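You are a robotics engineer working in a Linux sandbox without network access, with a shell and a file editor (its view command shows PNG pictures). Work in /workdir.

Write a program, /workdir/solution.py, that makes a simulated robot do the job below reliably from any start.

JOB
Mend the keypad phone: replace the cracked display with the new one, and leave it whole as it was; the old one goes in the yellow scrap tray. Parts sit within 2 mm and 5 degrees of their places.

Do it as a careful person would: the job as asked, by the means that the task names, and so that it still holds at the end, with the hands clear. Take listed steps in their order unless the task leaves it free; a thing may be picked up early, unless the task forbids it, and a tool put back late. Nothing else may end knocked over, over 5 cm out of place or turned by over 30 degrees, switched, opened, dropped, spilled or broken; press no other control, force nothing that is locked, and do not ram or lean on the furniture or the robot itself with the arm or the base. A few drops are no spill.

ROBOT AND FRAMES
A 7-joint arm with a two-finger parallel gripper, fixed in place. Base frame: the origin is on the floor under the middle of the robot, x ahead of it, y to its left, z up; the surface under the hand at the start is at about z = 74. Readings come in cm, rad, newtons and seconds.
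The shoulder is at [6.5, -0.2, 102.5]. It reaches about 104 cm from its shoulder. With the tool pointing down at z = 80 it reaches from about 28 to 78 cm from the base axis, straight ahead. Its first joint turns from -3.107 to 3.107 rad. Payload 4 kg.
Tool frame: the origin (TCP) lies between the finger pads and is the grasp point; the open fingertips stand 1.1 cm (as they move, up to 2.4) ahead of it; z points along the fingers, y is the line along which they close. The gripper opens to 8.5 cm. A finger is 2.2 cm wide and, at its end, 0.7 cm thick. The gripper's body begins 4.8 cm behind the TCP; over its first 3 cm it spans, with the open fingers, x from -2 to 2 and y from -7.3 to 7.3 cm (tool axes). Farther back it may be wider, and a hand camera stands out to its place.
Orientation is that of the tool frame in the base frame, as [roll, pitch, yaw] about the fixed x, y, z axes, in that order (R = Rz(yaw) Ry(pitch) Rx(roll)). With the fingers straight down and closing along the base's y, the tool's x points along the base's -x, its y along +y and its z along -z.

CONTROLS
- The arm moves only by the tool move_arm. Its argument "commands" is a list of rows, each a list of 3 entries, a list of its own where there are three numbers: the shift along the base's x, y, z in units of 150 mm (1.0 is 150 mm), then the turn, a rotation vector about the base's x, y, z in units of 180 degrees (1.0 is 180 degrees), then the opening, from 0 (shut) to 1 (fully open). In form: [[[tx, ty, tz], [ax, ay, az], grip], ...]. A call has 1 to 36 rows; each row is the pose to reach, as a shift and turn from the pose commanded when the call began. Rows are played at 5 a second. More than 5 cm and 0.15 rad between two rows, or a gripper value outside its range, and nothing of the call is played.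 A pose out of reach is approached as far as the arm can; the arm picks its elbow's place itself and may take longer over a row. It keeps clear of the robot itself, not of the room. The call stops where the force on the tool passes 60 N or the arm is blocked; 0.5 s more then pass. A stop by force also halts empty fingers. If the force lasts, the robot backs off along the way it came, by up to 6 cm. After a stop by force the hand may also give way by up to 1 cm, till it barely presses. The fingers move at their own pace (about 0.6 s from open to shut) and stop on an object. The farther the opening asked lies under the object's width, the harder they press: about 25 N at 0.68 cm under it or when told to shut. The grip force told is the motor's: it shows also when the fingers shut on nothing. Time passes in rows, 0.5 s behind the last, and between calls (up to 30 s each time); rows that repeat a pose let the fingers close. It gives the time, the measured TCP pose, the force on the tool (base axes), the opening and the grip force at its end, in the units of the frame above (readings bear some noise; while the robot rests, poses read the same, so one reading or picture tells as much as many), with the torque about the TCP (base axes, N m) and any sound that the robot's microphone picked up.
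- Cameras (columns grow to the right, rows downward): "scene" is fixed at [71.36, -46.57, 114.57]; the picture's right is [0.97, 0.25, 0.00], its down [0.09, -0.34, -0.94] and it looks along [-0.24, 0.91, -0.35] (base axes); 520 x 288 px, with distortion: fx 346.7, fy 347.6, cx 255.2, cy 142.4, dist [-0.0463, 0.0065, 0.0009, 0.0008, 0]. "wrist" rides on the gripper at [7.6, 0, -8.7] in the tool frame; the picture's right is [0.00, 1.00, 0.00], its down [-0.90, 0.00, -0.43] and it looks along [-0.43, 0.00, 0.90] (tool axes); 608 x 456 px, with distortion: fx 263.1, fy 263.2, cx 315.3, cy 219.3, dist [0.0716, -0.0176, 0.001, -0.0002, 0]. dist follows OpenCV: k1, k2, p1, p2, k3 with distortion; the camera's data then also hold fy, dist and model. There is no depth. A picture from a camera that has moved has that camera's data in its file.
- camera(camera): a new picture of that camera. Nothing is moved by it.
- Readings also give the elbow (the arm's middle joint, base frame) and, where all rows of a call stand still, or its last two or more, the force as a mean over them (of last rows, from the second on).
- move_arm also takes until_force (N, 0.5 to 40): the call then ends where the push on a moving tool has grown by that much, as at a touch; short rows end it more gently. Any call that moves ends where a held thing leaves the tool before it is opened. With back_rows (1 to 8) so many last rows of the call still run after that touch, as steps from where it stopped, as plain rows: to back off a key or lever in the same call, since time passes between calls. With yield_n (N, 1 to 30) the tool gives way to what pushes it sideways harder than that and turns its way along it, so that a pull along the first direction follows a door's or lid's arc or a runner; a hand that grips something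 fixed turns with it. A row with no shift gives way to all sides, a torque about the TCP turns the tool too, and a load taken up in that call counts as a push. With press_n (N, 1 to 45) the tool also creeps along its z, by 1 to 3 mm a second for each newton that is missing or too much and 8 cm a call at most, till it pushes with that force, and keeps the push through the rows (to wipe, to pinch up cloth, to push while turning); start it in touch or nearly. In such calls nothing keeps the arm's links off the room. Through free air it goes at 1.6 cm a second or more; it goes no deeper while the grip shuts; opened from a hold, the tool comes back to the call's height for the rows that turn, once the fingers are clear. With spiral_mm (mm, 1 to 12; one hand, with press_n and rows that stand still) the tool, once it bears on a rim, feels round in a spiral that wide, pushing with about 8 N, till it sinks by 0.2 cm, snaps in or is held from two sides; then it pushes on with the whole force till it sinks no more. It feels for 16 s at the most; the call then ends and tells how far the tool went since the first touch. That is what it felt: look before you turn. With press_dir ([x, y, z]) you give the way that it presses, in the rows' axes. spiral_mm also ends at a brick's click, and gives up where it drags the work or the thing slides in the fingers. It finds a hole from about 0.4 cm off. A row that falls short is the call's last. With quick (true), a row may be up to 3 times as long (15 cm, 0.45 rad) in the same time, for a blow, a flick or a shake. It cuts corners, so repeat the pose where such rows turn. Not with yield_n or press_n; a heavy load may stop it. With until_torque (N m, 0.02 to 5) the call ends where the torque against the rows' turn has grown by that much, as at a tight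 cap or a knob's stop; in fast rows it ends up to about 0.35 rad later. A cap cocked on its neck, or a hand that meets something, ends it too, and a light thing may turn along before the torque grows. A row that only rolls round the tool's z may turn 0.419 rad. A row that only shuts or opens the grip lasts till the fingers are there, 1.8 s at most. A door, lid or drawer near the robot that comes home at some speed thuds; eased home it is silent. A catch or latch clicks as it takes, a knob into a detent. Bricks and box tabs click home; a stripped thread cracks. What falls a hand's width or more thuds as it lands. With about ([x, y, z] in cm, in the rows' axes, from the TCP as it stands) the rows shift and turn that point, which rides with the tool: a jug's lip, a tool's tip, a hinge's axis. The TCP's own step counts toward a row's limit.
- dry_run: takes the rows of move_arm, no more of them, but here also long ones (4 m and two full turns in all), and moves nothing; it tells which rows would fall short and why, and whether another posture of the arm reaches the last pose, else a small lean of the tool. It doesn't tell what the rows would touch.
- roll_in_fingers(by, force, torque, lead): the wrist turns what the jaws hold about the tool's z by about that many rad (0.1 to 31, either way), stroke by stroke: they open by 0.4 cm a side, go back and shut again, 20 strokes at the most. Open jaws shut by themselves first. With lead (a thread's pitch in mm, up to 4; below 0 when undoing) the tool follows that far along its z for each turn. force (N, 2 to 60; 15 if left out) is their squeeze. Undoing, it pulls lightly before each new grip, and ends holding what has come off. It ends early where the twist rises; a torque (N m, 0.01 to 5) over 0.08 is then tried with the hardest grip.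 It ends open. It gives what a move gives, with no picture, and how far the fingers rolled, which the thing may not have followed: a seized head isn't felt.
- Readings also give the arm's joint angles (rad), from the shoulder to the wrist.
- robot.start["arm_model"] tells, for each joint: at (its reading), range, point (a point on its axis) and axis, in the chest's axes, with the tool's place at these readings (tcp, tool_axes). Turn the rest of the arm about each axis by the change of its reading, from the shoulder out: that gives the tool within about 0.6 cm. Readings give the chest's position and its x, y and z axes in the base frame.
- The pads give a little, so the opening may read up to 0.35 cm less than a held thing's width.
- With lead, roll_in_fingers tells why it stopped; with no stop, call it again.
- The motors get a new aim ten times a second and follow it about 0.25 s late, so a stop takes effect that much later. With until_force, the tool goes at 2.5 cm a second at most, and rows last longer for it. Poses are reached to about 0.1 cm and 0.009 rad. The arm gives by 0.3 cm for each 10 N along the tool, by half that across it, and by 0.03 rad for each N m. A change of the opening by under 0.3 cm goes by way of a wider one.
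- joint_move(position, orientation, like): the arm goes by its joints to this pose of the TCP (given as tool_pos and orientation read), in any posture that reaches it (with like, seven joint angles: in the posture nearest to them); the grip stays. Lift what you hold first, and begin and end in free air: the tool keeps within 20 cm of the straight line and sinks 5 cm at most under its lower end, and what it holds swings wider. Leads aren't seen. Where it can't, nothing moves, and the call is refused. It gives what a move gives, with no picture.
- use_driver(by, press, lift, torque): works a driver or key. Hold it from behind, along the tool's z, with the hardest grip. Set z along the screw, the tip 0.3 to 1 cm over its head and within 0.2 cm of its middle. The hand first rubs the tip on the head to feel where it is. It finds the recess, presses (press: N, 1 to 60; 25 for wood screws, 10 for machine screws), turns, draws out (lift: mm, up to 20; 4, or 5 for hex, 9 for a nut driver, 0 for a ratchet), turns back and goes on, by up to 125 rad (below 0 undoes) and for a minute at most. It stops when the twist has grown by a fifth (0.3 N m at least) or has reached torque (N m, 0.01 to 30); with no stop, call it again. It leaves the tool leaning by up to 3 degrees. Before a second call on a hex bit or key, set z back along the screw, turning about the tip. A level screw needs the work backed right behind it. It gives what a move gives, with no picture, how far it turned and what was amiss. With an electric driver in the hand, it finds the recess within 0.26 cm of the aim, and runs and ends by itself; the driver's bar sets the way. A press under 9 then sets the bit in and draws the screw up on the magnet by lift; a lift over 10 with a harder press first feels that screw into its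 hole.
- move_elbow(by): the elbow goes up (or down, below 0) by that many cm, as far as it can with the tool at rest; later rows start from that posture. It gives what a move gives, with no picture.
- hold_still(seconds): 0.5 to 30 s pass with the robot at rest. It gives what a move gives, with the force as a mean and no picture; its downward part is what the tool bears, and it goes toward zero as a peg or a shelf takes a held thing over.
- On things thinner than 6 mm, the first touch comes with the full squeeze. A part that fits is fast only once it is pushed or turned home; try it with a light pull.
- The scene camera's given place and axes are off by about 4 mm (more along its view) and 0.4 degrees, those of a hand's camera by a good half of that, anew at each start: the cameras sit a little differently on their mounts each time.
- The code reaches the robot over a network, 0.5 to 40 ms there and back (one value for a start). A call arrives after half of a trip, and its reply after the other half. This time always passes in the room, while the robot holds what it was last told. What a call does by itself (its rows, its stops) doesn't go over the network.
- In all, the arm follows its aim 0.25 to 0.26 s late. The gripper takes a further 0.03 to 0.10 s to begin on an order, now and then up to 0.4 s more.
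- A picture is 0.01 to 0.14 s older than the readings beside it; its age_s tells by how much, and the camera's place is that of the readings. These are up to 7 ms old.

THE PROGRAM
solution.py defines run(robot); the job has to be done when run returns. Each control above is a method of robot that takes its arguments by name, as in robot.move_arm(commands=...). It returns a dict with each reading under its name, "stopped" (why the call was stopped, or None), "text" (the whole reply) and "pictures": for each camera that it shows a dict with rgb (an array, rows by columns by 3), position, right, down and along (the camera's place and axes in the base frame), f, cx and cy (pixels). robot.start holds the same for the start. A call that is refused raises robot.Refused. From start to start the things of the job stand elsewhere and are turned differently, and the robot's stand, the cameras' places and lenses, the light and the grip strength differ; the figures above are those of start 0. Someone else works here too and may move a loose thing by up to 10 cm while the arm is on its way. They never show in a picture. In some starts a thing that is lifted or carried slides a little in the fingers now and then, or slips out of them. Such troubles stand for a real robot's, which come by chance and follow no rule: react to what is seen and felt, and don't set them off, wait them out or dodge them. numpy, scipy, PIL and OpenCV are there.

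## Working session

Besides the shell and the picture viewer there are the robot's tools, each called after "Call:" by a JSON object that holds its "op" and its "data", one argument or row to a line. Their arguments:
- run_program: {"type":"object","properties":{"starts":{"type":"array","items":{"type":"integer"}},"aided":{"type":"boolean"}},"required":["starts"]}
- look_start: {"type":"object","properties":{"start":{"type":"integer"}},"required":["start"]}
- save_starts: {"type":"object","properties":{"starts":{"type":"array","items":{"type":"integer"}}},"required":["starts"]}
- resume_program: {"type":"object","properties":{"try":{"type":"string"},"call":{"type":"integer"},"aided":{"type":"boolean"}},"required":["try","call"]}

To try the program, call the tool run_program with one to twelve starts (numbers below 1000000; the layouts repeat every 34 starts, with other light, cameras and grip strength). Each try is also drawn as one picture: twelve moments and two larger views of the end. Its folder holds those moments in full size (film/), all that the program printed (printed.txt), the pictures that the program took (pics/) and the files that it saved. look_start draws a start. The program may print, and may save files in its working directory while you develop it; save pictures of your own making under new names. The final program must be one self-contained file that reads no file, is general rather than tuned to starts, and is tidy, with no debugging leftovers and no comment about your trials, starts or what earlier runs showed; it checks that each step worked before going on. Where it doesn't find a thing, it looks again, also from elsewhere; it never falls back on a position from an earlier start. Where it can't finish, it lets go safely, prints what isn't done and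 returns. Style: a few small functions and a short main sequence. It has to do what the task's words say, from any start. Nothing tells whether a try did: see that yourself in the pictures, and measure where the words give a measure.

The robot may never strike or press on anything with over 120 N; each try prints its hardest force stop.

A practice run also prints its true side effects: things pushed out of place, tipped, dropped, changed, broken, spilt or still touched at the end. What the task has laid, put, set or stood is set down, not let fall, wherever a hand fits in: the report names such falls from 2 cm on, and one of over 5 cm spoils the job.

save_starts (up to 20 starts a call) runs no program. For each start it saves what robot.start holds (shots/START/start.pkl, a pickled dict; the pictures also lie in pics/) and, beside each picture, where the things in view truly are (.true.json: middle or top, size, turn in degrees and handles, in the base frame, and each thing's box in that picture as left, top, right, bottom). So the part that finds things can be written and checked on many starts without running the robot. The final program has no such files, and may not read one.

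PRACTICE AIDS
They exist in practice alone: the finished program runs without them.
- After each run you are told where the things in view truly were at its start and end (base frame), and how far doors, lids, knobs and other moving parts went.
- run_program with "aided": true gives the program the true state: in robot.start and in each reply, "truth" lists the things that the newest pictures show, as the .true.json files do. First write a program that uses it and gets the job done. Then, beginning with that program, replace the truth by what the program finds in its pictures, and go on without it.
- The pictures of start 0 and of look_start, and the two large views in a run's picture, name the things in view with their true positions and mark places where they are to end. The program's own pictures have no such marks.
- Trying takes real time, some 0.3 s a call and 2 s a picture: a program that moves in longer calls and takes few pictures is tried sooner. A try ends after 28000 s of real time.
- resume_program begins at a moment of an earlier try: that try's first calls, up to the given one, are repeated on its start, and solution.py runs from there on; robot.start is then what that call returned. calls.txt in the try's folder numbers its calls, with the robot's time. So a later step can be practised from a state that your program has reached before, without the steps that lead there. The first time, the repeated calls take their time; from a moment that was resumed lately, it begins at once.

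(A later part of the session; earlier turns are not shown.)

```bash
cd /workdir; cat dev/p1_head.py dev/p2_model.py dev/p3_vision.py
```

```text
"""Replace the cracked display of the clamped keypad phone.

Lengths are in cm, angles in rad, forces in N; poses are 4 x 4 matrices in the base frame.
A thing's own frame lies in the middle of its underside, with y toward the phone's earpiece.
Things are found by fitting their edges to pictures of the wrist camera.
"""
import re
from contextlib import suppress
from dataclasses import dataclass, replace
from itertools import cycle
from typing import Callable

import cv2
import numpy as np
from numpy.linalg import inv, norm
from scipy.ndimage import gaussian_filter1d
from scipy.optimize import least_squares
from scipy.spatial.transform import Rotation


# ---------------------------------------------------------------- geometry

def pose(xyz=(0, 0, 0), turn=(0, 0, 0)):
    frame = np.eye(4)
    frame[:3, :3] = Rotation.from_rotvec(turn).as_matrix()
    frame[:3, 3] = xyz
    return frame


def apply(frame, points):
    return points @ frame[:3, :3].T + frame[:3, 3]


def turn_of(frame):
    return Rotation.from_matrix(frame[:3, :3]).as_rotvec()


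def yaw_of(frame):
    return np.arctan2(frame[1, 0], frame[0, 0])


def tilt_of(frame):
    return np.arccos(min(frame[2, 2], 1))


def level(frame, z=None):
    """The same place and heading without tilt, at height z if that is given."""
    return pose([*frame[:2, 3], frame[2, 3] if z is None else z], [0, 0, yaw_of(frame)])


def raised(frame, by):
    return pose([0, 0, by]) @ frame


def apart(a, b):
    return norm(a[:2, 3] - b[:2, 3])


# ---------------------------------------------------------------- the things

LIGHT, RED, YELLOW, EITHER = range(4)  # what rises across an edge; EITHER: light rises or falls


def outline(half, y0, y1, z, channel, sign, x=0.0, trim=0.25, pitch=0.25):
    """Edge points of a rectangle as rows (x, y, z, nx, ny, channel); sign 1: higher outside."""
    def spread(a, b):
        return np.linspace(a + trim, b - trim, int((b - a - 2 * trim) / pitch) + 1) if b - a > 2 * trim else []
    sides = [(x + s * half, y, z, s * sign, 0, channel) for y in spread(y0, y1) for s in (-1, 1)]
    ends = [(x + u, y, z, 0, s * sign, channel) for u in spread(-half, half) for y, s in ((y0, -1), (y1, 1))]
    return sides + ends


def ring(half_width, half_length, z):
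    return np.array(outline(half_width, -half_length, half_length, z, LIGHT, 1, trim=0, pitch=0.1))[:, :3]


@dataclass(eq=False)
class Thing:
    name: str
    edges: np.ndarray
    blocks: tuple  # its bulk, as boxes (middle x, middle y, width, length, height); the first is its outline
    turns: tuple = (0, np.pi)  # the headings at which it looks different
    test: Callable = None  # tells it from things with like edges
    back: tuple = None  # a part's edges and test when it lies face down
    seat: tuple = None  # a part's place in the phone's frame
    park: tuple = None  # where a part is laid down meanwhile, out of the way of the others
    grips: tuple = ()  # as (middle x, middle y, turn, width); a part is fitted with the first
    tips: float = 0.12  # height of the gripping fingertips over its underside
    play: float = 0.3  # how far it may slide in the fingers and still be fitted
    rails: float = 0.0  # finger gap at which the tips press its clips home; 0: it has no clips
    face_up: bool = True  # the side that edges and test describe
    at: np.ndarray = None  # where it was last seen

    def __post_init__(self):
        self.size, self.height = np.array(self.blocks[0][2:4]), max(block[4] for block in self.blocks)

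    def sides(self):
        """The thing as it may look: face up, then face down."""
        if not self.back:
            return [self]
        return [self, replace(self, edges=self.back[0], test=self.back[1], turns=(0,), face_up=False)]

    def depth(self, points):
        """How far under its top the deepest of the points lies."""
        own = apply(inv(self.at), points)
        return max(((height - own[:, 2]) * (abs(own[:, :2] - [x, y]) < [width / 2, length / 2]).all(1)).max()
                   for x, y, width, length, height in self.blocks)


def grips(width, length, aside):
    """Grips across a part's width and, with the hand turned either way, across its length."""
    return ([(0, y, 0, width) for y in (0, -aside, aside)]
            + [(x, 0, turn, length) for x in (0, -0.7, 0.7) for turn in (np.pi / 2, -np.pi / 2)])


SHELL = np.array(outline(1.641, 0.395, 4.59, 1.065, RED, 1) + outline(1.753, -4.904, -0.727, 1.08, RED, 1)
                 + outline(0.6, 5.06, 5.23, 1.11, RED, 1, trim=0.1, pitch=0.12))
RETAINER = np.array(outline(2.076, -2.572, 2.565, 0.63, EITHER, 1) + outline(1.643, -2.165, 2.145, 0.62, EITHER, 1))
RETAINER_BACK = np.array(outline(2.09, -2.58, 2.58, 0.66, EITHER, 1) + outline(1.65, -2.155, 2.155, 0.04, EITHER, 1))
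GOLD_STRIP = [(x, -2.032, 0.315, 0, -1, YELLOW) for x in np.linspace(-1, 1, 16)]
DISPLAY = np.array(outline(1.635, -1.922, 2.137, 0.3, LIGHT, 1, pitch=0.2) + GOLD_STRIP)
DISPLAY_BACK = np.array(outline(1.8, -2.3, 2.3, 0.33, LIGHT, -1, pitch=0.2))
KEYS = [point for x in (-1.156, 0, 1.156) for y in -1.171 - 0.8175 * np.arange(5)
        for point in outline(0.492, y - 0.318, y + 0.318, 4.46, LIGHT, -1, x, trim=0.18)]
JAW = [point for point in outline(1.686, 5.45, 6.896, 3.075, LIGHT, -1) if point[1] > 5.45]
CLAMP = np.array(KEYS + JAW + outline(5.218, -8.39, 8.415, 1.3, LIGHT, 1, trim=1, pitch=0.8))
CLOSED_PHONE = np.vstack([CLAMP, SHELL + [0, 0, 3.3, 0, 0, 0]])
TRAY = np.array(outline(6.48, -5.48, 5.48, 2.32, YELLOW, -1, trim=1, pitch=0.6))
RETAINER_RIM, RETAINER_WINDOW, DISPLAY_RIM = ring(1.86, 2.365, 0.63), ring(1.45, 1.95, 0.63), ring(1.72, 2.2, 0.33)

CLAMP_BLOCKS = (0, 0, 10.5, 16.9, 1.3), (0, -1.5, 5, 17, 3.5), (0, -2.8, 3.7, 4.3, 4.5)
TRAY_BLOCKS = ((0, 0, 13, 11, 0.4), *((x, 0, 0.4, 11, 2.4) for x in (-6.3, 6.3)),
               *((0, y, 13, 0.4, 2.4) for y in (-5.3, 5.3)))
SHELL_GRIPS = [(0, y, 0, 5.05) for y in (0, -2.5, 2.5)] + [(0, -0.17, turn, 1.12) for turn in (np.pi / 2, -np.pi / 2)]


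# ---------------------------------------------------------------- vision

def camera_pose(picture):
    frame = pose(picture["position"])
    frame[:3, :3] = np.c_[picture["right"], picture["down"], picture["along"]]
    return frame


class View:
    """A picture with its lens and the tool pose it was taken from."""

    def __init__(self, picture, tool):
        rgb = picture["rgb"].astype(np.float32) / 255
        light = rgb.mean(2)
        self.maps = [light, rgb[..., 0] - rgb[..., 1], rgb[..., 1] - rgb[..., 2], light]
        self.tool = tool
        self.focal = np.array([picture["f"], picture.get("fy", picture["f"])])
        self.centre = np.array([picture["cx"], picture["cy"]])
        self.dist = picture.get("dist", np.zeros(5))

    def project(self, points, mount):
        """Pixels of base points; far outside the picture for those out of the lens's field."""
        q = apply(inv(self.tool @ mount), points)
        depth = np.maximum(q[..., 2], 1e-3)
        x, y = np.clip(q[..., 0] / depth, -1.5, 1.5), np.clip(q[..., 1] / depth, -1.5, 1.5)
        k1, k2, p1, p2, k3 = self.dist
        r = x * x + y * y
        gain = 1 + r * (k1 + r * (k2 + r * k3))
        bent = np.stack([x * gain + 2 * p1 * x * y + p2 * (r + 2 * x * x),
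                         y * gain + 2 * p2 * x * y + p1 * (r + 2 * y * y)], -1)
        return bent * self.focal + self.centre

    def sample(self, channel, pixels):
        return cv2.remap(self.maps[channel], pixels.astype(np.float32), None, cv2.INTER_CUBIC,
                         borderMode=cv2.BORDER_REPLICATE)

    def shows(self, pixels):
        return ((pixels > 3) & (pixels < np.array(self.maps[0].shape[::-1]) - 4)).all(-1)

    def top_down(self, frame, span, step, mount):
        """Pixels of a square grid that reaches span to each side in the frame's plane."""
        ticks = np.arange(-round(span / step), round(span / step) + 1) * step
        grid = np.stack([*np.meshgrid(ticks, ticks), np.zeros((len(ticks),) * 2)], -1)
        return self.project(apply(frame, grid), mount)


def patches(view, mount, channel, z):
    """Places of the strongly coloured patches at height z around the robot, the largest first."""
    span, step = 85, 0.5
    pixels = view.top_down(pose([0, 0, z]), span, step, mount)
    mask = (view.sample(channel, pixels) > 0.8 * view.sample(LIGHT, pixels) + 0.03) & view.shows(pixels)
    mask = cv2.morphologyEx(mask.astype(np.uint8), cv2.MORPH_CLOSE, np.ones((5, 5)))
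    _, _, stats, middles = cv2.connectedComponentsWithStats(mask)
    areas = stats[1:, cv2.CC_STAT_AREA] * step ** 2
    spots = [middles[1 + k] * step - span for k in np.argsort(-areas) if areas[k] > 12]
    return [pose([*spot, z]) for spot in spots if 20 < norm(spot) < 90]


def cracked(views, mount, at, _):
    """Whether the glass of a display at this pose has lines in it."""
    def roughness(view):
        glass = view.sample(LIGHT, view.top_down(raised(at, 0.3), 1.2, 0.06, mount))
        return (cv2.GaussianBlur(glass, None, 1) - cv2.GaussianBlur(glass, None, 3))[3:-3, 3:-3].std()
    return max(map(roughness, views)) > 0.018


def whole(*sighting):
    return not cracked(*sighting)


def bare_metal(views, mount, at, quality):
    """Whether a retainer at this pose fits beyond doubt or has a rim of an even grey."""
    def unevenness(view):
        pixels = view.project(apply(at, RETAINER_RIM), mount)[None]
        light, red, yellow = (view.sample(channel, pixels) for channel in (LIGHT, RED, YELLOW))
        return np.sqrt(light.var() + np.mean(red ** 2 + yellow ** 2)) / (light.mean() + 0.01)
    return quality > 0.88 or min(map(unevenness, views)) < 0.24


def shade(view, mount, at, rim, share):
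    """The light that a share of the rim falls short of, as a part of the light in its middle."""
    edge, middle = (view.sample(LIGHT, view.project(apply(at, rim * [s, s, 1]), mount)[None]) for s in (1, 0.3))
    return np.quantile(edge, share) / (np.median(middle) + 0.01)


def blank(views, mount, at, _):
    """Whether a display at this pose is as light in its middle as on its rim, as its back is."""
    return 0.8 < max(shade(view, mount, at, DISPLAY_RIM, 0.5) for view in views) < 1.33


def unshaded(views, mount, at, quality):
    """Whether a retainer at this pose lacks the shadow in its window that it casts face up on the bench."""
    light = max(shade(view, mount, at, RETAINER_WINDOW, 0.15) for view in views)
    return light > 0.48 and bare_metal(views, mount, at, quality)


def slopes(views, mount, channel, frame, span, step):
    """A channel's slopes along x and y of the frame's plane: at most 1, and averaged over the views."""
    total, count = 0, 0
    for view in views:
        pixels = view.top_down(frame, span, step, mount)
        gy, gx = np.gradient(cv2.GaussianBlur(view.sample(channel, pixels), None, 0.8))
        total += np.array([gx, gy]) * view.shows(pixels) / (np.hypot(gx, gy) + 0.025)
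        count += view.shows(pixels).astype(np.float32)
    return total / np.maximum(count, 1)


def search(views, mount, edges, frame, span, step):
    """The few best (score, pose) for the edges in the frame's plane, within span and a quarter turn of it."""
    radius, plane = norm(edges[:, :2], axis=1).max(), frame @ pose([0, 0, np.median(edges[:, 2])])
    maps = {channel: slopes(views, mount, int(channel), plane, span + radius + 2 * step, step)
            for channel in set(edges[:, 5])}
    half = round(span / step)
    size, first = 2 * half + 1, maps[edges[0, 5]].shape[1] // 2 - half
    best, yaws = np.zeros((2, size, size), np.float32)
    for yaw in np.linspace(-np.pi / 2, np.pi / 2, 2 * int(radius / step) + 3):
        spin = pose(turn=[0, 0, yaw])[:2, :2]
        cells = np.rint(edges[:, :2] @ spin.T / step).astype(int) + first
        score = np.zeros_like(best)
        for (col, row), (nx, ny), channel in zip(cells, (edges[:, 3:5] @ spin.T).tolist(), edges[:, 5]):
            gx, gy = maps[channel][:, row:row + size, col:col + size]
            along = nx * gx + ny * gy
            score += np.abs(along) if channel == EITHER else along
        best, yaws = np.maximum(best, score), np.where(score > best, yaw, yaws)
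    hits = []
    for _ in range(3):
        row, col = np.unravel_index(best.argmax(), best.shape)
        place = pose([(col - half) * step, (row - half) * step, 0], [0, 0, yaws[row, col]])
        hits.append((best[row, col] / len(edges), frame @ place))
        cv2.circle(best, (int(col), int(row)), round(2 / step), 0, -1)
    return hits


def find_edges(view, mount, edges, frame, reach):
    """For each edge point: the pixel of the nearest strong edge, its normal, and whether one is there."""
    here = view.project(apply(frame, edges[:, :3]), mount)
    tangent = np.c_[edges[:, 4], -edges[:, 3], np.zeros(len(edges))]
    tangent = view.project(apply(frame, edges[:, :3] + 0.05 * tangent), mount) - here
    tangent /= norm(tangent, axis=1, keepdims=True) + 1e-9
    normal = np.c_[tangent[:, 1], -tangent[:, 0]]
    offsets = np.arange(-reach - 2, reach + 2.01, 0.25)
    profile = np.zeros((len(edges), len(offsets)))
    for channel in set(edges[:, 5].astype(int)):
        mine = edges[:, 5] == channel
        for side in (-1, 0, 1):
            pixels = (here + side * tangent)[:, None] + offsets[:, None] * normal[:, None]
            profile[mine] += view.sample(channel, pixels[mine]) / 3
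    slope = gaussian_filter1d(profile, 2.4, axis=1, order=1, mode="nearest") * 4
    slope[edges[:, 5] == EITHER] = np.abs(slope[edges[:, 5] == EITHER])
    before, at, after, offsets = slope[:, :-2], slope[:, 1:-1], slope[:, 2:], offsets[1:-1]
    merit = np.where((at > before) & (at >= after) & (at > 0.008) & (abs(offsets) <= reach), at, 0)
    pick = np.arange(len(edges)), (np.sqrt(merit) * np.exp(-(offsets / reach) ** 2)).argmax(1)
    bend = np.minimum(before[pick] + after[pick] - 2 * at[pick], -1e-9)
    shift = offsets[pick[1]] + 0.125 * (before[pick] - after[pick]) / bend
    return here + shift[:, None] * normal, normal, (merit[pick] > 0) & view.shows(here)


def fit(views, mount, edges, frame, slack, mount_slack=(0,) * 6, reaches=(4, 2.5, 1.5)):
    """Refine a pose (and the camera's mount) within the slacks: shifts and turns in own axes.

    Returns the pose, the mount and how well the pictures bear it out (0 to 1), overall and on its weakest side.
    """
    slacks = np.array([*slack, *mount_slack], float)
    free = slacks > 0

    def unpack(values):
        change = np.zeros(12)
        change[free] = values * slacks[free]
        return frame @ pose(change[:3], change[3:6]), mount @ pose(change[6:9], change[9:])

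    def misses(values):
        thing, camera = unpack(values)
        points = apply(thing, edges[:, :3])
        return np.array([np.where(seen, ((view.project(points, camera) - pixels) * normal).sum(1), 9)
                         for view, (pixels, normal, seen) in zip(views, found)])

    def cost(values):
        miss = misses(values).ravel() / 0.4
        return np.r_[np.sign(miss) * np.sqrt(np.log1p(miss ** 2)), values]

    values = np.zeros(free.sum())
    for reach in reaches:
        thing, camera = unpack(values)
        found = [find_edges(view, camera, edges, thing, reach) for view in views]
        values = least_squares(cost, values, max_nfev=20).x
    borne = (np.abs(misses(values)) < 1.0).mean(0)
    sides = [borne[(edges[:, 3:] == side).all(1)] for side in np.unique(edges[:, 3:], axis=0)]
    return *unpack(values), (borne.mean() + min(side.mean() for side in sides if len(side) > 5)) / 2
```

```bash
cd /workdir; cat dev/p4_hand.py dev/p6_dev.py
```

```text
# ---------------------------------------------------------------- the hand

OPEN = 8.5
GRIP = pose(turn=np.array([1, 1, 0]) * np.pi / np.sqrt(2))  # the tool's axes in a gripped part's frame
GIVE = np.array([0.015, 0.015, 0.03])  # how far the arm gives per newton
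SHOULDER, WRIST, REACH = np.array([6.3, 0, 102.5]), np.array([0, 0, -31]), 71.5
HIGH = 110  # height at which the hand is clear of everything on the bench


class Mishap(Exception):
    """A step went wrong and may be tried again."""


def fingertip(gap):
    """How far the fingertips stand ahead of the TCP."""
    return np.interp(gap, [0, 2, 3.65, 4.22, 5.05, 6, 7.04, 8.52], [2.38, 2.43, 2.3, 2.23, 2.09, 1.9, 1.64, 1.09])


def bearing(frame):
    return np.arctan2(frame[1, 3] - SHOULDER[1], frame[0, 3] - SHOULDER[0])


def least_lean(tools):
    """The smallest lean at which the wrist reaches all the poses that tools(lean) gives."""
    def stretch(lean):
        return max(REACH, *(norm(apply(tool, WRIST) - SHOULDER) for tool in tools(lean)))
    return min(sorted(np.arange(-30, 46) * 0.02, key=abs), key=stretch)


def finger_pose(gap, tips, depth, lean):
    """Tool pose in a part's frame with the fingers' lowest corner at height tips, leaning along y.

    What of the pads lies within depth over that corner is centred on the part.
    """
    slant = abs(lean) + 1e-6
    aside = np.sign(lean) * max(0, 1.1 * np.cos(slant) - depth / np.tan(slant) / 2)
    return pose([0, aside, tips + 1.1 * np.sin(slant)], [lean, 0, 0]) @ GRIP @ pose([0, 0, -fingertip(gap)])


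class Hand:
    """The gripper with its camera, force sensor and microphone. A move that is stopped raises Mishap."""

    def __init__(self, robot):
        self.robot = robot
        self.opening = OPEN
        self.zero = np.zeros(3)
        self.click = None  # the last sound of a clip: "snap" or "pop"
        self.read(robot.start)
        self.mount = inv(self.tool) @ camera_pose(robot.start["pictures"]["wrist"])

    def read(self, reply):
        self.tool = pose(reply["tool_pos"], Rotation.from_euler("xyz", reply["orientation"]).as_rotvec())
        self.gap = reply["finger_gap"]
        self.force = np.array(reply.get("mean force", reply["contact_force"])) - self.zero
        for heard in re.findall(r"heard:.*", reply["text"]):
            self.click = ([self.click] + re.findall("snap|pop", heard))[-1]
        log_reply(self, reply)  #D

    def call(self, control, **arguments):
        try:
            reply = control(**arguments)
        except self.robot.Refused as refusal:
            raise Mishap(f"a move was refused: {refusal}")
        self.read(reply)
        if reply["stopped"]:
            raise Mishap("the hand was " + reply["stopped"].split(";")[0])

    def shift(self, by=(0, 0, 0), turn=(0, 0, 0), gap=None, step=4.0, hold=0, **options):
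        """Move straight by a shift and turn, then stand still for some rows."""
        self.opening = self.opening if gap is None else gap
        count = int(np.clip(np.ceil(max(norm(by) / step, norm(turn) / 0.12)), 1, 36 - hold))
        shares = np.minimum(np.arange(1, count + hold + 1) / count, 1)
        rows = [[(s * np.array(by) / 15).tolist(), (s * np.array(turn) / np.pi).tolist(), self.opening / OPEN]
                for s in shares]
        self.call(self.robot.move_arm, commands=rows, **options)

    def miss(self, goal):
        return goal[:3, 3] - self.tool[:3, 3], turn_of(goal @ inv(self.tool))

    def go(self, goal, **options):
        self.shift(*self.miss(goal), **options)
        by, turn = self.miss(goal)
        if norm(by) > 1.2 or norm(turn) > 0.1:
            raise Mishap("a pose is out of reach")

    def settle(self, goal, step=0.4):
        """Correct until the tool stands at the goal as closely as the arm can; zero the force there."""
        self.go(goal, step=step, hold=3, until_force=5)
        for _ in range(6):
            by, turn = self.miss(goal)
            by, turn = by * (abs(by) > [0.06, 0.06, 0.1]), turn * (abs(turn) > 0.0055)
            if not by.any() and not turn.any():
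                break
            self.shift(0.6 * by, 0.6 * turn, hold=3)
        self.zero, self.force = self.zero + self.force, np.zeros(3)

    def travel(self, goal, floor, gap=None):
        """Go to the goal; the way across stays above the height floor, and a touch ends the way down."""
        floor = max(floor, min(self.tool[2, 3], goal[2, 3]))
        if self.tool[2, 3] < floor - 0.1:
            self.go(raised(self.tool, floor - self.tool[2, 3]), step=1.5)
        self.go(raised(goal, max(0, floor - goal[2, 3])), gap=gap)
        if goal[2, 3] < floor - 0.1:
            self.go(goal, step=0.5, until_force=5)

    def relax(self, push=0.0):
        """Give way until only a downward push is left."""
        for _ in range(5):
            load = self.force - [0, 0, push]
            if abs(load).max() < 1.5:
                break
            self.shift(0.8 * GIVE * load, hold=3)

    def lower(self, goal, push):
        """Step down along the goal's line, giving way to guides, until it pushes that hard; the height left."""
        while self.force[2] < push:
            by, _ = self.miss(goal)
            if by[2] > 0.6:
                raise Mishap("nothing took the hand's push")
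            by = GIVE * self.force if norm(self.force) > 1.5 else 0.6 * by * (abs(by) > 0.06)
            self.shift([*by[:2], -0.1], hold=2)
        return self.tool[2, 3] - goal[2, 3]

    def touch_down(self, floor):
        """Sink slowly until something bears the hand, at most to the height floor."""
        with suppress(Mishap):
            while self.tool[2, 3] > floor and self.force[2] < 3:
                self.shift([0, 0, -3], step=0.1, until_force=2.5)

    def look(self):
        self.shift(hold=1)
        view = View(self.robot.camera(camera="wrist")["pictures"]["wrist"], self.tool)
        log_view(self, view)  #D
        return view

    def viewpoint(self, frame, distance):
        """A tool pose within reach from which the camera looks at the frame's origin."""
        def tool(lean):
            camera = pose(turn=[lean, 0, 0]) @ GRIP @ self.mount
            camera[:3, 3] = -distance * camera[:3, 2]
            return frame @ camera @ inv(self.mount)
        return tool(least_lean(lambda lean: [tool(lean)]))

    def face(self, heading):
        """Rise, and turn to a heading in an elbow-up posture with a free wrist."""
        self.shift([0, 0, max(0, HIGH - self.tool[2, 3])])
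        tool = pose(turn=[0, 0, heading - np.pi / 2]) @ GRIP
        self.call(self.robot.joint_move,
                  position=[SHOULDER[0] + 45 * np.cos(heading), 45 * np.sin(heading), HIGH],
                  orientation=Rotation.from_matrix(tool[:3, :3]).as_euler("xyz").tolist(),
                  like=[heading, 0.6, 0, 1.5, 0, 1.1, 0])




# ---------------------------------------------------------------- dev logging
import pickle, time
np.set_printoptions(precision=2, suppress=True, linewidth=200)
DEV = dict(truth={}, n=0, pics=0, t=0, job=None, verbose=True)
NAMES = {'front shell': ('red front shell', 0), 'retainer': ('display retainer', 0), 'cracked display': ('cracked display', 0), 'new display': ('new display', 0), 'display rest': ('display rest', 0), 'phone': ('clamped keypad phone', 0), 'scrap tray': ('yellow scrap tray', 0)}


def _truth(reply):
    for t in reply.get('truth') or []:
        old = DEV['truth'].get(t['name'])
        job = DEV['job']
        if old and 'centre' in t and norm(np.subtract(t['centre'], old['centre'])) > 0.25 and not (job and job.part and NAMES[job.part.name][0] == t['name']):
            print('   #%d MOVED' % DEV['n'], t['name'], old['centre'], t['centre'], old['yaw'], t['yaw'], t['tilt'], file=open('log.txt', 'a'))
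        DEV['truth'][t['name']] = t


def log_job(job):
    DEV['job'] = job
    robot = job.hand.robot
    camera = robot.camera

    class Wrap:
        def __getattr__(s, k):
            return getattr(robot, k)

        def camera(s, **kw):
            r = camera(**kw); DEV['n'] += 1; _truth(r); DEV['last'] = r
            return r
    job.hand.robot = Wrap()


def log_reply(hand, reply):
    _truth(reply)
    if reply['time_s'] > 0:
        DEV['n'] += 1
    DEV['t'], DEV['grip'] = reply['time_s'], reply['gripper_force']
    ex = [x[:150] for x in reply['text'].split('\n') if x and not x.startswith(('time_s', 'tool_pos', 'orient', 'contact_f', 'ft_t', 'finger_g', 'gripper_f', 'joint a', 'elbow', 'chest', 'joints allow', 'truth', 'mean', 'stops so'))]
    job = DEV['job']
    if job and job.phone.at is not None:
        T = inv(job.phone.at) @ hand.tool
        tip = apply(T, np.array([0, 0, fingertip(hand.gap)]))
        with open('moves.txt', 'a') as f:
            print(DEV['n'], reply['time_s'], tip, np.degrees(turn_of(T @ inv(GRIP))).round(1), 'F', (inv(job.phone.at)[:3, :3] @ hand.force).round(1), 'gap', hand.gap, hand.tool[:3, 3], 'elbow', reply['elbow'], 'j7', reply['joint angles'][6], ex or '', file=f)
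    if ex:
        print('   #%d' % DEV['n'], ex, file=open('log.txt', 'a'))


def log_view(hand, view):
    r = DEV['last']
    job = DEV['job']
    pickle.dump(dict(pic=r['pictures']['wrist'], tool=hand.tool, mount=hand.mount, gap=hand.gap, truth=r.get('truth'), phone=job.phone.at), open('v%03d.pkl' % DEV['n'], 'wb'))


def log(*a, **kw):
    out = []
    job = DEV['job']
    for name, at in kw.items():
        if job.phone.at is not None:
            rel = inv(job.phone.at) @ at
            out += ['rel', rel[:3, 3], np.degrees(turn_of(rel)).round(1)]
        t = DEV['truth'].get(NAMES[name][0])
        if t:
            out += ['ERR', pose(turn=[0, 0, -job.finder.heading])[:3, :3] @ (at[:3, 3] - np.r_[t['centre'][:2], t['foot_top_z'][0]]), 'yaw %.1f' % (np.degrees(yaw_of(at)) - t['yaw']), 'tilt', t['tilt']]
    print('#%d' % DEV['n'], *['%.2f' % x if isinstance(x, (float, np.floating)) else x for x in a], *out, file=open('log.txt', 'a'))


INJECT = 0.0
RNG = np.random.default_rng()


def inject(job, goal):
    part, hand = job.part, job.hand
    key = part.name, goal[2, 3] > 77
    if RNG.random() > INJECT or DEV.setdefault('inj', []).count(key) >= 1:
        return
    DEV['inj'].append(key)
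    a, b = hand.tool @ job.held, goal
    xs = [(inv(job.phone.at) @ f)[0, 3] for f in (a, b)]
    share = RNG.random()
    if RNG.random() < 0.6 and abs(xs[1] - xs[0]) > 5:
        x = RNG.uniform(0.5, 9.5) * np.sign(xs[0] + xs[1])
        share = float(np.clip((x - xs[0]) / (xs[1] - xs[0]), 0, 1))
    mid = pose(share * (b[:3, 3] - a[:3, 3])) @ a @ pose(turn=share * turn_of(inv(a) @ b))
    mid[2, 3] = job.finder.top + CARRY
    tool = mid @ inv(job.held)
    hand.travel(tool, tool[2, 3])
    try:
        hand.shift(gap=hand.gap + 1.5, hold=6)
    except Mishap:
        pass
    hand.look()
    t = DEV['truth'].get(NAMES[part.name][0])
    rel = inv(job.phone.at) @ pose(t['centre'])
    log("INJECT", part.name, (inv(job.phone.at) @ mid)[:2, 3].round(1), '->', rel[:3, 3].round(1), 'yaw', t['yaw'] + 45, 'tilt', t['tilt'])
    job.part.at = level(hand.tool @ job.held)
    job.part = None
    raise Mishap("injected")


FLIP = 0


def flip_first(job, part):
    if not FLIP or part is job.shell or part.name in DEV.setdefault('flipped', []):
        return
    DEV['flipped'].append(part.name)
    if part is job.old and RNG.random() < 0.5:
        return
    for _ in range(3):
        job.finder.locate(part)
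        t = DEV['truth'][NAMES[part.name][0]]
        if t['tilt'] > 90:
            break
        log("FLIP", part.name)
        job.turn_over(part)
```

```bash
cd /workdir; cat dev/p5_job.py
```

```text
# ---------------------------------------------------------------- finding things

NEAR, FAR = (17, 0), (27, 0.25)  # distance and lean of the camera's looks
STEREO = ((0.4, -3), (0, 3))  # further lean and sidestep of the two pictures of a look
SWEEP = ((0, 0), (0, -10), (12, -4), (-10, -4), (0, 6))  # where to look round a thing's last place
LEVELS = np.arange(0, 4.3, 0.42)  # heights over the bench at which a part is searched for
FLAT, FREE = [1, 1, 0, 0, 0, 0.1], [1, 1, 1, 0.2, 0.2, 0.2]  # slacks of what stands and of what may lie askew
PINCHED = [1, 1, 1, 0.2, 0.02, 0.03]  # slack of what the fingers hold
MOUNT = [0.4, 0.4, 0.4, 0.01, 0.01, 0.01]  # slack of the camera on the hand
TILTS = ((0, 0.45, 0), (0, -0.45, 0), (0, 0.8, 0), (0, -0.8, 0), (0.45, 0, 0), (-0.45, 0, 0))  # of a leaning part
NUDGES = ([pose([x, y, 0]) for x in (-0.43, 0, 0.43) for y in (-0.43, 0, 0.43)]  # out of a fit on the wrong edges
          + [pose(turn=0.25 * way) for way in (*np.eye(3)[:2], *-np.eye(3)[:2])])


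def best(hits, count=1):
    return sorted(hits, key=lambda hit: -hit[0])[:count]


class Finder:
    """Finds things on the bench with the hand's camera."""

    def __init__(self, hand, phone):
        self.hand, self.phone = hand, phone
        self.top, self.heading = 74.0, 0.0  # of the bench; set once the phone is found and felt
        self.views, self.viewed = [], None  # the latest pictures since the last touch, and their aim

    def spots(self, channel, height):
        """Coloured patches over the bench, as the scene camera sees them, then as the raised hand does."""
        hand, z, ahead = self.hand, self.top + height, bearing(self.hand.tool)
        picture = hand.robot.camera(camera="scene")["pictures"]["scene"]
        yield from patches(View(picture, camera_pose(picture)), np.eye(4), channel, z)
        for turn in (0, -0.7, 0.7):
            hand.face(ahead + turn)
            yield from patches(hand.look(), hand.mount, channel, z)

    def look_at(self, spot, distance, lean=0.0, aside=0.0, swing=0.0):
        """A picture of a spot; the hand leans back toward the shoulder, or by swing aside of it."""
        frame = pose(spot[:3, 3], [0, 0, bearing(spot) - np.pi / 2 + swing]) @ pose([aside, 0, 0], [lean, 0, 0])
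        tool, floor = self.hand.viewpoint(frame, distance), self.top + 8
        self.hand.travel(raised(tool, max(0, floor - tool[2, 3])), floor, OPEN)
        return self.hand.look()

    def possible(self, part, at):
        """Whether a part can lie so. Its bare seat in the phone only looks like its back."""
        buried = self.phone.depth(raised(at, part.height)[None, :3, 3]) > 0.5
        bare_seat = not part.face_up and apart(at, self.phone.at @ pose(part.seat)) < 1.5
        return -0.4 < at[2, 3] - self.top < 5.5 and tilt_of(at) < 1.1 and not buried and not bare_seat

    def refine(self, thing, guess):
        """(quality, pose) of the thing in the latest pictures, near a guess."""
        mount, reach = self.hand.mount, 8 if thing.edges is TRAY else 4
        at, _, quality = fit(self.views, mount, thing.edges, guess, FREE if thing.seat else FLAT,
                             reaches=(reach, 2.5, 1.5))
        unlike = thing.test and not thing.test(self.views, mount, at, quality)
        if unlike or thing.seat and not self.possible(thing, at):
            quality = 0
        return quality, at if tilt_of(at) > 0.06 else level(at)

    def guesses(self, thing, around, span, tilts=((0, 0, 0),)):
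        """The likeliest poses of the thing in the latest pictures, within span of a place and at these tilts."""
        base = pose([*around[:2, 3], self.top], [0, 0, self.heading])
        frames = [base @ pose([0, 0, z], tilt) @ pose(turn=[0, 0, turn])
                  for z in (LEVELS if thing.seat else [0]) for tilt in tilts for turn in thing.turns]
        step = 0.4 if thing.edges is TRAY else 0.15
        hits = [hit for frame in frames for hit in search(self.views, self.hand.mount, thing.edges, frame, span, step)]
        return [at for _, at in best(hits, 15)]

    def match(self, thing, guess, span):
        """(quality, pose) of what is most like the thing in the latest pictures, within span of a guess."""
        sides = thing.sides()
        hits = [self.refine(side, guess) for side in sides]
        if best(hits)[0][0] < (0.8 if thing.seat else 0.6):
            hits += [self.refine(side, at) for side in sides for at in self.guesses(side, guess, span)]
        if thing.seat and best(hits)[0][0] < 0.75:
            hits += [self.refine(side, at) for side in sides for at in self.guesses(side, guess, 3.5, TILTS)]
        quality = 0.2
        while thing.seat and quality + 0.02 < best(hits)[0][0] < 0.95:
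            quality, at = best(hits)[0]
            hits += [self.refine(side, at @ nudge) for side in sides for nudge in NUDGES]
        log("sight", thing.name, round(span / 0.6), len(hits), best(hits)[0][0], **{thing.name: best(hits)[0][1]})  #D
        return best(hits)[0]

    def sight(self, thing, guess, distance, lean, swing=0.0):
        """Look at a guessed pose from two sides; (quality, pose) of the thing there."""
        spot = raised(guess, min(thing.height, 4))
        aim = np.r_[spot[:3, 3], distance, 10 * swing]
        if not self.views or norm(aim - self.viewed) > 3:
            self.views = [self.look_at(spot, distance, lean + more, aside, swing) for more, aside in STEREO]
            self.viewed = aim
        return self.match(thing, guess, 0.6 * distance)

    def locate(self, thing):
        """Look for a thing where it was last seen, then round there and from other sides."""
        last = pose(thing.at[:3, 3], [0, 0, self.heading])
        looks = [(thing.at, NEAR)] + [(last @ pose([x, y, 0]), FAR) for x, y in SWEEP]
        for (guess, look), swing in zip(looks, cycle((0, 0.6, -0.4))):
            with suppress(Mishap):
                quality, at = self.sight(thing, guess, *look)
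                if quality > 0.35:
                    quality, at = self.sight(thing, at, *NEAR, swing)
                if quality > (0.62 if thing.seat else 0.52):
                    thing.at = at
                    return
        raise Mishap(f"the {thing.name} was not found")

    def stays(self, thing, view):
        """Whether the picture shows the thing where it was last seen."""
        fits = [fit([view], self.hand.mount, side.edges, thing.at, FLAT) for side in thing.sides()]
        log("stays", thing.name, *[f[2] for f in fits], **{thing.name: fits[0][0]})  #D
        return any(quality > 0.3 and apart(at, thing.at) < 0.3 for at, _, quality in fits)

    def face_down(self, part):
        """Whether the part that was just located may lie on its face."""
        return part.back and part.sides()[1].test(self.views, self.hand.mount, part.at, 1)

    def calibrate(self, spot):
        """Fit the closed phone and the camera's mount to pictures from all round a spot; these, if it is there."""
        hand = self.hand
        hand.face(bearing(spot))
        view = self.look_at(spot, *FAR)
        frames = [pose([*spot[:2, 3], self.top], [0, 0, bearing(spot) + turn]) for turn in (-np.pi / 2, np.pi / 2)]
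        hits = [hit for frame in frames for hit in search([view], hand.mount, CLOSED_PHONE, frame, 12, 0.15)]
        score, at = best(hits)[0]
        log("phone score", score, phone=at)  #D
        if score < 0.25:
            return None
        looks = (22, 0, 0, -1.3), (17, 0, 3, -0.7), (18, 0, -5, 0), (18, 0, 5, 0), (17, 0, -3, 0.7), (16, 0, 0, 1.4)
        views = [self.look_at(raised(at, 4.2), *look) for look in looks]
        at, mount, _ = fit(views, hand.mount, CLOSED_PHONE[len(CLAMP):], at, FLAT, MOUNT, (12, 6, 3))
        at, mount, quality = fit(views, mount, CLOSED_PHONE, at, FLAT, MOUNT, (2, 1.5))
        log("calibration", quality, (inv(hand.mount) @ mount)[:3, 3], phone=at)  #D
        if quality < 0.5:
            return None
        hand.mount, self.phone.at, self.heading = mount, at, yaw_of(at)
        return views

    def correct_height(self, views, rise):
        """Take the phone in the pictures, and the bench, to be higher by what was felt."""
        self.top += rise
        self.phone.at, self.hand.mount, _ = fit(views, raised(self.hand.mount, -rise), CLOSED_PHONE,
                                                raised(self.phone.at, rise), FLAT, MOUNT, (2, 1.5))


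# ---------------------------------------------------------------- the job

CARRY = 4.9  # height over the bench at which a carried part clears the keys
TRIES = 12  # rounds of looking and acting that a step is given


class Job:
    """The things on the bench, the ways to handle them, and the steps of the repair."""

    def __init__(self, robot):
        self.phone = Thing("phone", CLAMP, CLAMP_BLOCKS)
        self.tray = Thing("scrap tray", TRAY, TRAY_BLOCKS, turns=(0,))
        self.shell = Thing("front shell", SHELL, [(0, 0, 5.05, 11.4, 1.12)], seat=(0, 0, 3.3), park=(19, -7),
                           grips=SHELL_GRIPS, play=1.0, rails=3.7)
        self.retainer = Thing("retainer", RETAINER, [(0, 0, 4.2, 5.15, 0.66)], turns=(0,), test=bare_metal,
                              back=(RETAINER_BACK, unshaded), seat=(0, 2.4, 3.59), park=(11, -4),
                              grips=grips(4.2, 5.15, 1.3), rails=3.3)
        self.old, self.new = (Thing(name, DISPLAY, [(0, 0, 3.6, 4.6, 0.33)], test=test, back=(DISPLAY_BACK, blank),
                                    seat=(0, 2.4, 3.82), park=(11, 2.5), grips=grips(3.6, 4.6, 1.2), tips=-0.08)
                              for name, test in (("cracked display", cracked), ("new display", whole)))
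        self.rest = Thing("display rest", None, [(0, 0, 9, 10, 0.55)])
        self.things = [self.phone, self.tray, self.rest, self.shell, self.retainer, self.old, self.new]
        self.hand = Hand(robot)
        self.finder = Finder(self.hand, self.phone)
        self.bench = None  # the phone's first place, with x toward the tray's side
        self.part, self.held = None, None  # what the fingers hold, and its pose in the tool frame
        self.tried = []  # the grips that have failed since the last good one
        log_job(self)  #D

    # ---- places

    def seat(self, part):
        return self.phone.at @ pose(part.seat)

    def seated(self, part):
        off = inv(self.seat(part)) @ part.at
        return norm(off[:2, 3]) < 0.15 and abs(off[2, 3]) < 0.25 and norm(turn_of(off)) < 0.05

    def free_spot(self, part):
        """The free room on the bench between phone and tray that is nearest to the part's parking place."""
        def clear(spot, thing):
            other = inv(spot) @ thing.at
            room = abs(other[:2, 3]) - abs(other[:2, :2]) @ thing.size / 2
            return thing is part or (room > part.size / 2 + [2.5, 1]).any()
        for x, y in sorted(np.mgrid[9:30:0.5, -9:5:0.5].reshape(2, -1).T, key=lambda xy: norm(xy - part.park)):
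            spot = pose(apply(self.bench, np.array([x, y, 0])), turn_of(self.phone.at))
            if all(clear(spot, thing) for thing in self.things):
                return spot
        raise Mishap("there is no free room on the bench")

    # ---- handling

    def approach(self, thing, at, tool, height, gap):
        """Stand the fingers a little over a tool pose in the frame at, and see that the thing is still there."""
        self.finder.views = []
        self.hand.travel(at @ raised(tool, height + 0.8), self.finder.top + 8, gap)
        self.hand.settle(at @ raised(tool, height))
        if not self.finder.stays(thing, self.hand.look()):
            raise Mishap(f"the {thing.name} has moved")

    def choose_grip(self, part):
        """The part's first grip that has not failed and for which other things leave the fingers room."""
        def sunk(grip, out):
            x, y, turn, width = grip
            tips = [(side * (width / 2 + out), along, part.tips) for side in (-1, 1) for along in (-1.2, 0, 1.2)]
            tips = apply(part.at @ pose([x, y, 0], [0, 0, turn]), np.array(tips))
            return max(0.2, self.finder.top - tips[:, 2].min(),
                       *(thing.depth(tips) for thing in self.things if thing is not part))

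        def hindrance(grip):
            twisted = abs(yaw_of(inv(self.phone.at) @ part.at) + grip[2]) > 2.2
            return np.mean([sunk(grip, out) for out in (0.1, 0.6, 1.2, 1.7)]) + twisted + 0.3 * self.tried.count(grip)
        return part.grips[0] if self.seated(part) else min(part.grips, key=hindrance)

    def pick(self, part, grip, goal, lean=None):
        """Grip the part and lift it; unless a lean is given, with the least one that also reaches the goal."""
        hand, at = self.hand, part.at
        x, y, turn, width = grip
        if self.seated(part):
            at = level(at, self.seat(part)[2, 3])
        elif at[2, 3] < self.finder.top + 0.2 and tilt_of(at) < 0.01:
            at = level(at, self.finder.top)

        def tool(lean):
            return pose([x, y, 0], [0, 0, turn]) @ finger_pose(width, part.tips, part.height - part.tips, lean)
        lean = lean or least_lean(lambda lean: [raised(frame @ tool(lean), z) for frame in (at, goal) for z in (0, 4)])
        log("pick", part.name, "lean", lean, "grip", part.grips.index(grip))  #D
        self.tried.append(grip)
        self.approach(part, at, tool(lean), part.height + 0.3, width + 1)
        with suppress(Mishap):  # a touch ends the way down
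            hand.settle(at @ tool(lean), step=0.15)
        hand.relax()
        if norm(hand.miss(at @ tool(lean))[0]) > part.height - part.tips - 0.15:
            raise Mishap(f"the fingers did not get down beside the {part.name}")
        hand.shift(gap=width - 1, hold=5)
        if abs(hand.gap - width) > 0.3:
            raise Mishap(f"the fingers missed the {part.name}")
        hand.relax()
        self.part, self.held, self.tried = part, inv(hand.tool) @ at, []
        log("gripped", hand.gap, DEV["grip"], hand.force, (inv(at) @ hand.tool @ inv(tool(lean)))[:3, 3])  #D
        hand.shift([0, 0, 1.2], step=0.2)
        hand.click = None
        if hand.force[2] < -5:
            raise Mishap(f"the {part.name} does not come free")

    def carry(self, goal):
        """Bring the held part to a little over the goal."""
        tool, clear = goal @ inv(self.held), self.finder.top + CARRY - goal[2, 3]
        self.hand.travel(raised(tool, min(clear, 3)), tool[2, 3] + clear + 4 * tilt_of(self.hand.tool @ self.held))

    def sits_right(self, view):
        """Measure anew how the part sits in the fingers; whether it can be fitted so."""
        part, planned = self.part, view.tool @ self.held
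        slides = [pose([0, y, z], [tilt, 0, 0]) for tilt in (0, -0.15, 0.15) for z in (0, -0.4) for y in (0, -0.4, 0.4)]
        fits = [fit([view], self.hand.mount, part.edges, planned @ slide, PINCHED) for slide in slides]
        quality, at = best((quality - 0.1 * norm(at[:3, 3] - planned[:3, 3]), at) for at, _, quality in fits)[0]
        slide = inv(planned) @ at
        log("held", part.name, quality, slide[:3, 3], np.degrees(turn_of(slide)).round(1), **{part.name: at})  #D
        ray = (inv(planned) @ view.tool @ self.hand.mount)[1:3, 3]
        along, across = np.array([ray, [ray[1], -ray[0]]]) @ slide[1:3, 3] / norm(ray)
        if abs(along) < 0.3 and abs(across) < 0.07:  # one picture cannot tell so small a change of distance
            slide = pose([slide[0, 3], 0, 0], [turn_of(slide)[0] * (tilt_of(slide) > 0.03), 0, yaw_of(slide)])
        if quality > 0.5:
            self.held = self.held @ slide
        return quality > 0.5 and norm(slide[1:3, 3]) < part.play and norm(turn_of(slide)) < 0.12

    def insert(self):
        """Lower the held part into its seat, and let go."""
        hand, tool = self.hand, self.seat(self.part) @ inv(self.held)
        hand.settle(raised(tool, 1.0 if self.part is self.shell else 0.6))
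        high = hand.lower(tool, 7 if self.part.rails else 2.5)
        log("lowered", high, hand.force, hand.click, (inv(tool) @ hand.tool)[:3, 3])  #D
        hand.relax(1.0)
        self.let_go()

    def put_down(self):
        """Lower what the fingers still hold until it touches, and let go."""
        if self.part and self.hand.gap > self.hand.opening + 0.4:
            self.hand.touch_down(self.finder.top + 1.5)
            log("touched", self.hand.force, **{self.part.name: self.hand.tool @ self.held})  #D
        self.let_go()

    def let_go(self):
        """Open the fingers a little, and rise."""
        hand = self.hand
        if self.part:
            self.part.at = level(hand.tool @ self.held)
        self.part, self.finder.views = None, []
        with suppress(Mishap):
            hand.shift(gap=min(OPEN, hand.gap + 1), hold=3)
            hand.shift([0, 0, 2], step=0.7)

    def bring(self, part, goal, home=None):
        """Move a part to a goal in its home, or on the bench; there too if the home has moved or the part has slid."""
        grip = self.choose_grip(part)
        if home is self.phone and grip != part.grips[0]:
            goal, home = self.free_spot(part), None
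        self.pick(part, grip, goal)
        inject(self, goal)  #D
        self.carry(goal)
        view = self.hand.look() if home else None
        if home and not self.finder.stays(home, view):
            log("HOME MOVED")  #D
            self.carry(self.free_spot(part))
        elif home is self.phone:
            if self.sits_right(view):
                return self.insert()
            log("REGRIP")  #D
            self.carry(self.free_spot(part))
        self.put_down()

    def turn_over(self, part):
        """Bring a face-down part to a free spot; there, stand it on its end past upright, to tip onto its back."""
        hand, spot = self.hand, self.free_spot(part)
        off = inv(spot) @ part.at
        if norm(off[:2, 3]) > 1.5 or off[2, 3] > 0.3 or abs(yaw_of(off)) > 0.15:
            return self.bring(part, spot)
        part.at = level(part.at, self.finder.top)
        self.pick(part, part.grips[1], spot, lean=1.05)
        with suppress(Mishap):
            hand.shift(spot[:3, :3] @ [0, 2, 3], -0.15 * spot[:3, 0], step=1.5)
            hand.shift(turn=np.pi * hand.tool[:3, 2] * np.sign((inv(self.phone.at) @ spot)[0, 3]))
        self.put_down()
        hand.face(bearing(spot))

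    def press(self, part, push):
        """Press on the rails of a part in the phone; how much too high they stand."""
        at = self.seat(part) @ pose([0, 0.3 if part is self.shell else 0, 0])

        def tool(lean):
            return finger_pose(part.rails, part.height, 0, lean)
        lean = least_lean(lambda lean: [at @ tool(lean)])
        self.approach(self.phone, at, tool(lean), 0.7, part.rails)
        high = self.hand.lower(at @ tool(lean), push)
        log("pressed", high, self.hand.force, self.hand.click)  #D
        self.hand.shift([0, 0, 2], step=0.7)
        return high

    # ---- the steps: each looks first, and tells that it is done or else acts once

    def survey(self):
        """Find phone and tray, calibrate the camera on the phone, and feel its height."""
        finder, phone = self.finder, self.phone
        self.tray.at = next(finder.spots(YELLOW, 1.2), None)
        views = next(filter(None, map(finder.calibrate, finder.spots(RED, 4))), None)
        if not views or self.tray.at is None:
            raise Mishap("the phone or the tray was not found")
        finder.correct_height(views, self.press(self.shell, 2))
        self.bench = phone.at @ np.diag([np.sign((inv(phone.at) @ self.tray.at)[0, 3]), 1, 1, 1])
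        log("top", finder.top, phone=phone.at)  #D
        for part in (self.shell, self.retainer, self.old):
            part.at = self.seat(part)
        self.tray.at = pose([*self.tray.at[:2, 3], finder.top], [0, 0, finder.heading])
        self.new.at = raised(pose(0.4 * (phone.at[:3, 3] - self.tray.at[:3, 3])) @ phone.at, 1)
        return True

    def find_spare(self):
        """Find the new display, and with it the rest that it lies on."""
        self.finder.locate(self.new)
        self.rest.at = level(self.new.at, self.finder.top)
        return True

    def take_off(self, part):
        """Done once the part is seen lying on the bench."""
        self.finder.locate(part)
        if part.at[2, 3] < self.finder.top + 2 and apart(part.at, self.phone.at) > 7:
            return True
        self.finder.locate(self.phone)
        self.bring(part, self.free_spot(part))

    def scrap(self, part):
        """Done once the part is seen lying in the tray."""
        flip_first(self, part)  #D
        self.finder.locate(self.tray)
        self.finder.locate(part)
        if (abs((inv(self.tray.at) @ part.at)[:3, 3]) < [5, 4, 1]).all():
            return True
        self.bring(part, raised(self.tray.at, 0.4), self.tray)

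    def put_in(self, part):
        """Done once the part is seen in its seat; one with clips has also to be felt flush and heard to snap."""
        flip_first(self, part)  #D
        self.finder.locate(self.phone)
        self.finder.locate(part)
        off = inv(self.seat(part)) @ part.at; log("OFF", part.name, off[:3, 3], np.degrees(turn_of(off)))  #D
        if self.seated(part) and (not part.rails or self.press(part, 12) < 0.1 and self.hand.click == "snap"):
            return True
        if not self.seated(part) and self.finder.face_down(part):
            return self.turn_over(part)
        self.bring(part, self.seat(part), self.phone)

    def attempt(self, step, *parts):
        """Repeat a step until it is done; whether it is."""
        for _ in range(TRIES):
            try:
                if step(*parts):
                    return True
            except Mishap as mishap:
                print("Mishap:", mishap)
                log("MISHAP", mishap)  #D
                self.put_down()
        return False


def run(robot):
    job = Job(robot)
    steps = [("find the phone and the tray", job.survey),
             ("find the new display", job.find_spare),
             ("take off the front shell", job.take_off, job.shell),
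             ("take off the retainer", job.take_off, job.retainer),
             ("put the cracked display in the tray", job.scrap, job.old),
             ("put in the new display", job.put_in, job.new),
             ("clip on the retainer", job.put_in, job.retainer),
             ("clip on the front shell", job.put_in, job.shell)]
    while steps and job.attempt(*steps[0][1:]):
        steps.pop(0)
    with suppress(Mishap):
        job.hand.shift([0, 0, 8], gap=OPEN)
    print("Not done: " + "; ".join(step[0] for step in steps) if steps else "The phone is mended.")
```

```bash
cd /workdir; for s in 74 81 83; do echo == $s; ls runs/029_start$s; cat runs/029_start$s/printed.txt | head -30; done
```

```text
== 74
calls.txt
film
film.png
log.txt
moves.txt
pics
printed.txt
solution.py
v007.pkl
v010.pkl
v013.pkl
v016.pkl
v019.pkl
v022.pkl
v025.pkl
v032.pkl
v045.pkl
v048.pkl
v051.pkl
v054.pkl
v057.pkl
v060.pkl
v068.pkl
v083.pkl
v086.pkl
v089.pkl
v092.pkl
v100.pkl
v114.pkl
v117.pkl
v120.pkl
v123.pkl
v126.pkl
v129.pkl
v134.pkl
v145.pkl
v148.pkl
v151.pkl
v154.pkl
v159.pkl
v166.pkl
v174.pkl
v177.pkl
v180.pkl
v183.pkl
v188.pkl
v201.pkl
v204.pkl
v210.pkl
v226.pkl
v229.pkl
v232.pkl
v235.pkl
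v238.pkl
v241.pkl
v244.pkl
v248.pkl
v254.pkl
v268.pkl
v271.pkl
v274.pkl
v278.pkl
v287.pkl
v302.pkl
v305.pkl
v308.pkl
v311.pkl
v314.pkl
v317.pkl
v323.pkl
v329.pkl
v332.pkl
v335.pkl
v338.pkl
v342.pkl
v345.pkl
v350.pkl
v365.pkl
v368.pkl
v371.pkl
v374.pkl
v381.pkl
v392.pkl
v413.pkl
v416.pkl
v419.pkl
v422.pkl
v429.pkl
v432.pkl
v435.pkl
v438.pkl
v446.pkl
v454.pkl
v474.pkl
v477.pkl
v486.pkl
v506.pkl
v509.pkl
v512.pkl
v515.pkl
v521.pkl
v530.pkl
v556.pkl
v559.pkl
v563.pkl
Mishap: the hand was stopped in row 6: the held thing left the tool
Mishap: the new display has moved
Mishap: a pose is out of reach
The phone is mended.
== 81
calls.txt
film
film.png
log.txt
moves.txt
pics
printed.txt
solution.py
v007.pkl
v010.pkl
v013.pkl
v016.pkl
v019.pkl
v022.pkl
v025.pkl
v030.pkl
v043.pkl
v046.pkl
v049.pkl
v052.pkl
v057.pkl
v071.pkl
v074.pkl
v077.pkl
v080.pkl
v087.pkl
v100.pkl
v103.pkl
v107.pkl
v110.pkl
v113.pkl
v116.pkl
v121.pkl
v128.pkl
v136.pkl
v139.pkl
v142.pkl
v146.pkl
v151.pkl
v165.pkl
v168.pkl
v173.pkl
v186.pkl
v189.pkl
v192.pkl
v195.pkl
v198.pkl
v201.pkl
v204.pkl
v207.pkl
v213.pkl
v227.pkl
v230.pkl
v233.pkl
v236.pkl
v242.pkl
v251.pkl
v273.pkl
v276.pkl
v279.pkl
v282.pkl
v288.pkl
v291.pkl
v294.pkl
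v298.pkl
v303.pkl
v310.pkl
v333.pkl
v336.pkl
v342.pkl
v362.pkl
v365.pkl
v368.pkl
v371.pkl
v376.pkl
v383.pkl
v411.pkl
v414.pkl
v420.pkl
Mishap: a pose is out of reach
The phone is mended.
== 83
calls.txt
film
film.png
log.txt
moves.txt
pics
printed.txt
solution.py
v007.pkl
v010.pkl
v013.pkl
v016.pkl
v019.pkl
v022.pkl
v025.pkl
v031.pkl
v044.pkl
v047.pkl
v050.pkl
v053.pkl
v056.pkl
v059.pkl
v064.pkl
v078.pkl
v081.pkl
v084.pkl
v087.pkl
v093.pkl
v108.pkl
v111.pkl
v114.pkl
v117.pkl
v120.pkl
v123.pkl
v129.pkl
v137.pkl
v144.pkl
v147.pkl
v150.pkl
v153.pkl
v158.pkl
v172.pkl
v175.pkl
v180.pkl
v196.pkl
v199.pkl
v202.pkl
v205.pkl
v208.pkl
v211.pkl
v214.pkl
v218.pkl
v226.pkl
v241.pkl
v244.pkl
v247.pkl
v250.pkl
v253.pkl
v256.pkl
v263.pkl
v273.pkl
v290.pkl
v293.pkl
v296.pkl
v299.pkl
v305.pkl
v308.pkl
v311.pkl
v315.pkl
v322.pkl
v330.pkl
v353.pkl
v356.pkl
v362.pkl
v382.pkl
v385.pkl
v388.pkl
v391.pkl
v400.pkl
v407.pkl
v431.pkl
v434.pkl
v439.pkl
Mishap: a pose is out of reach
The phone is mended.
```

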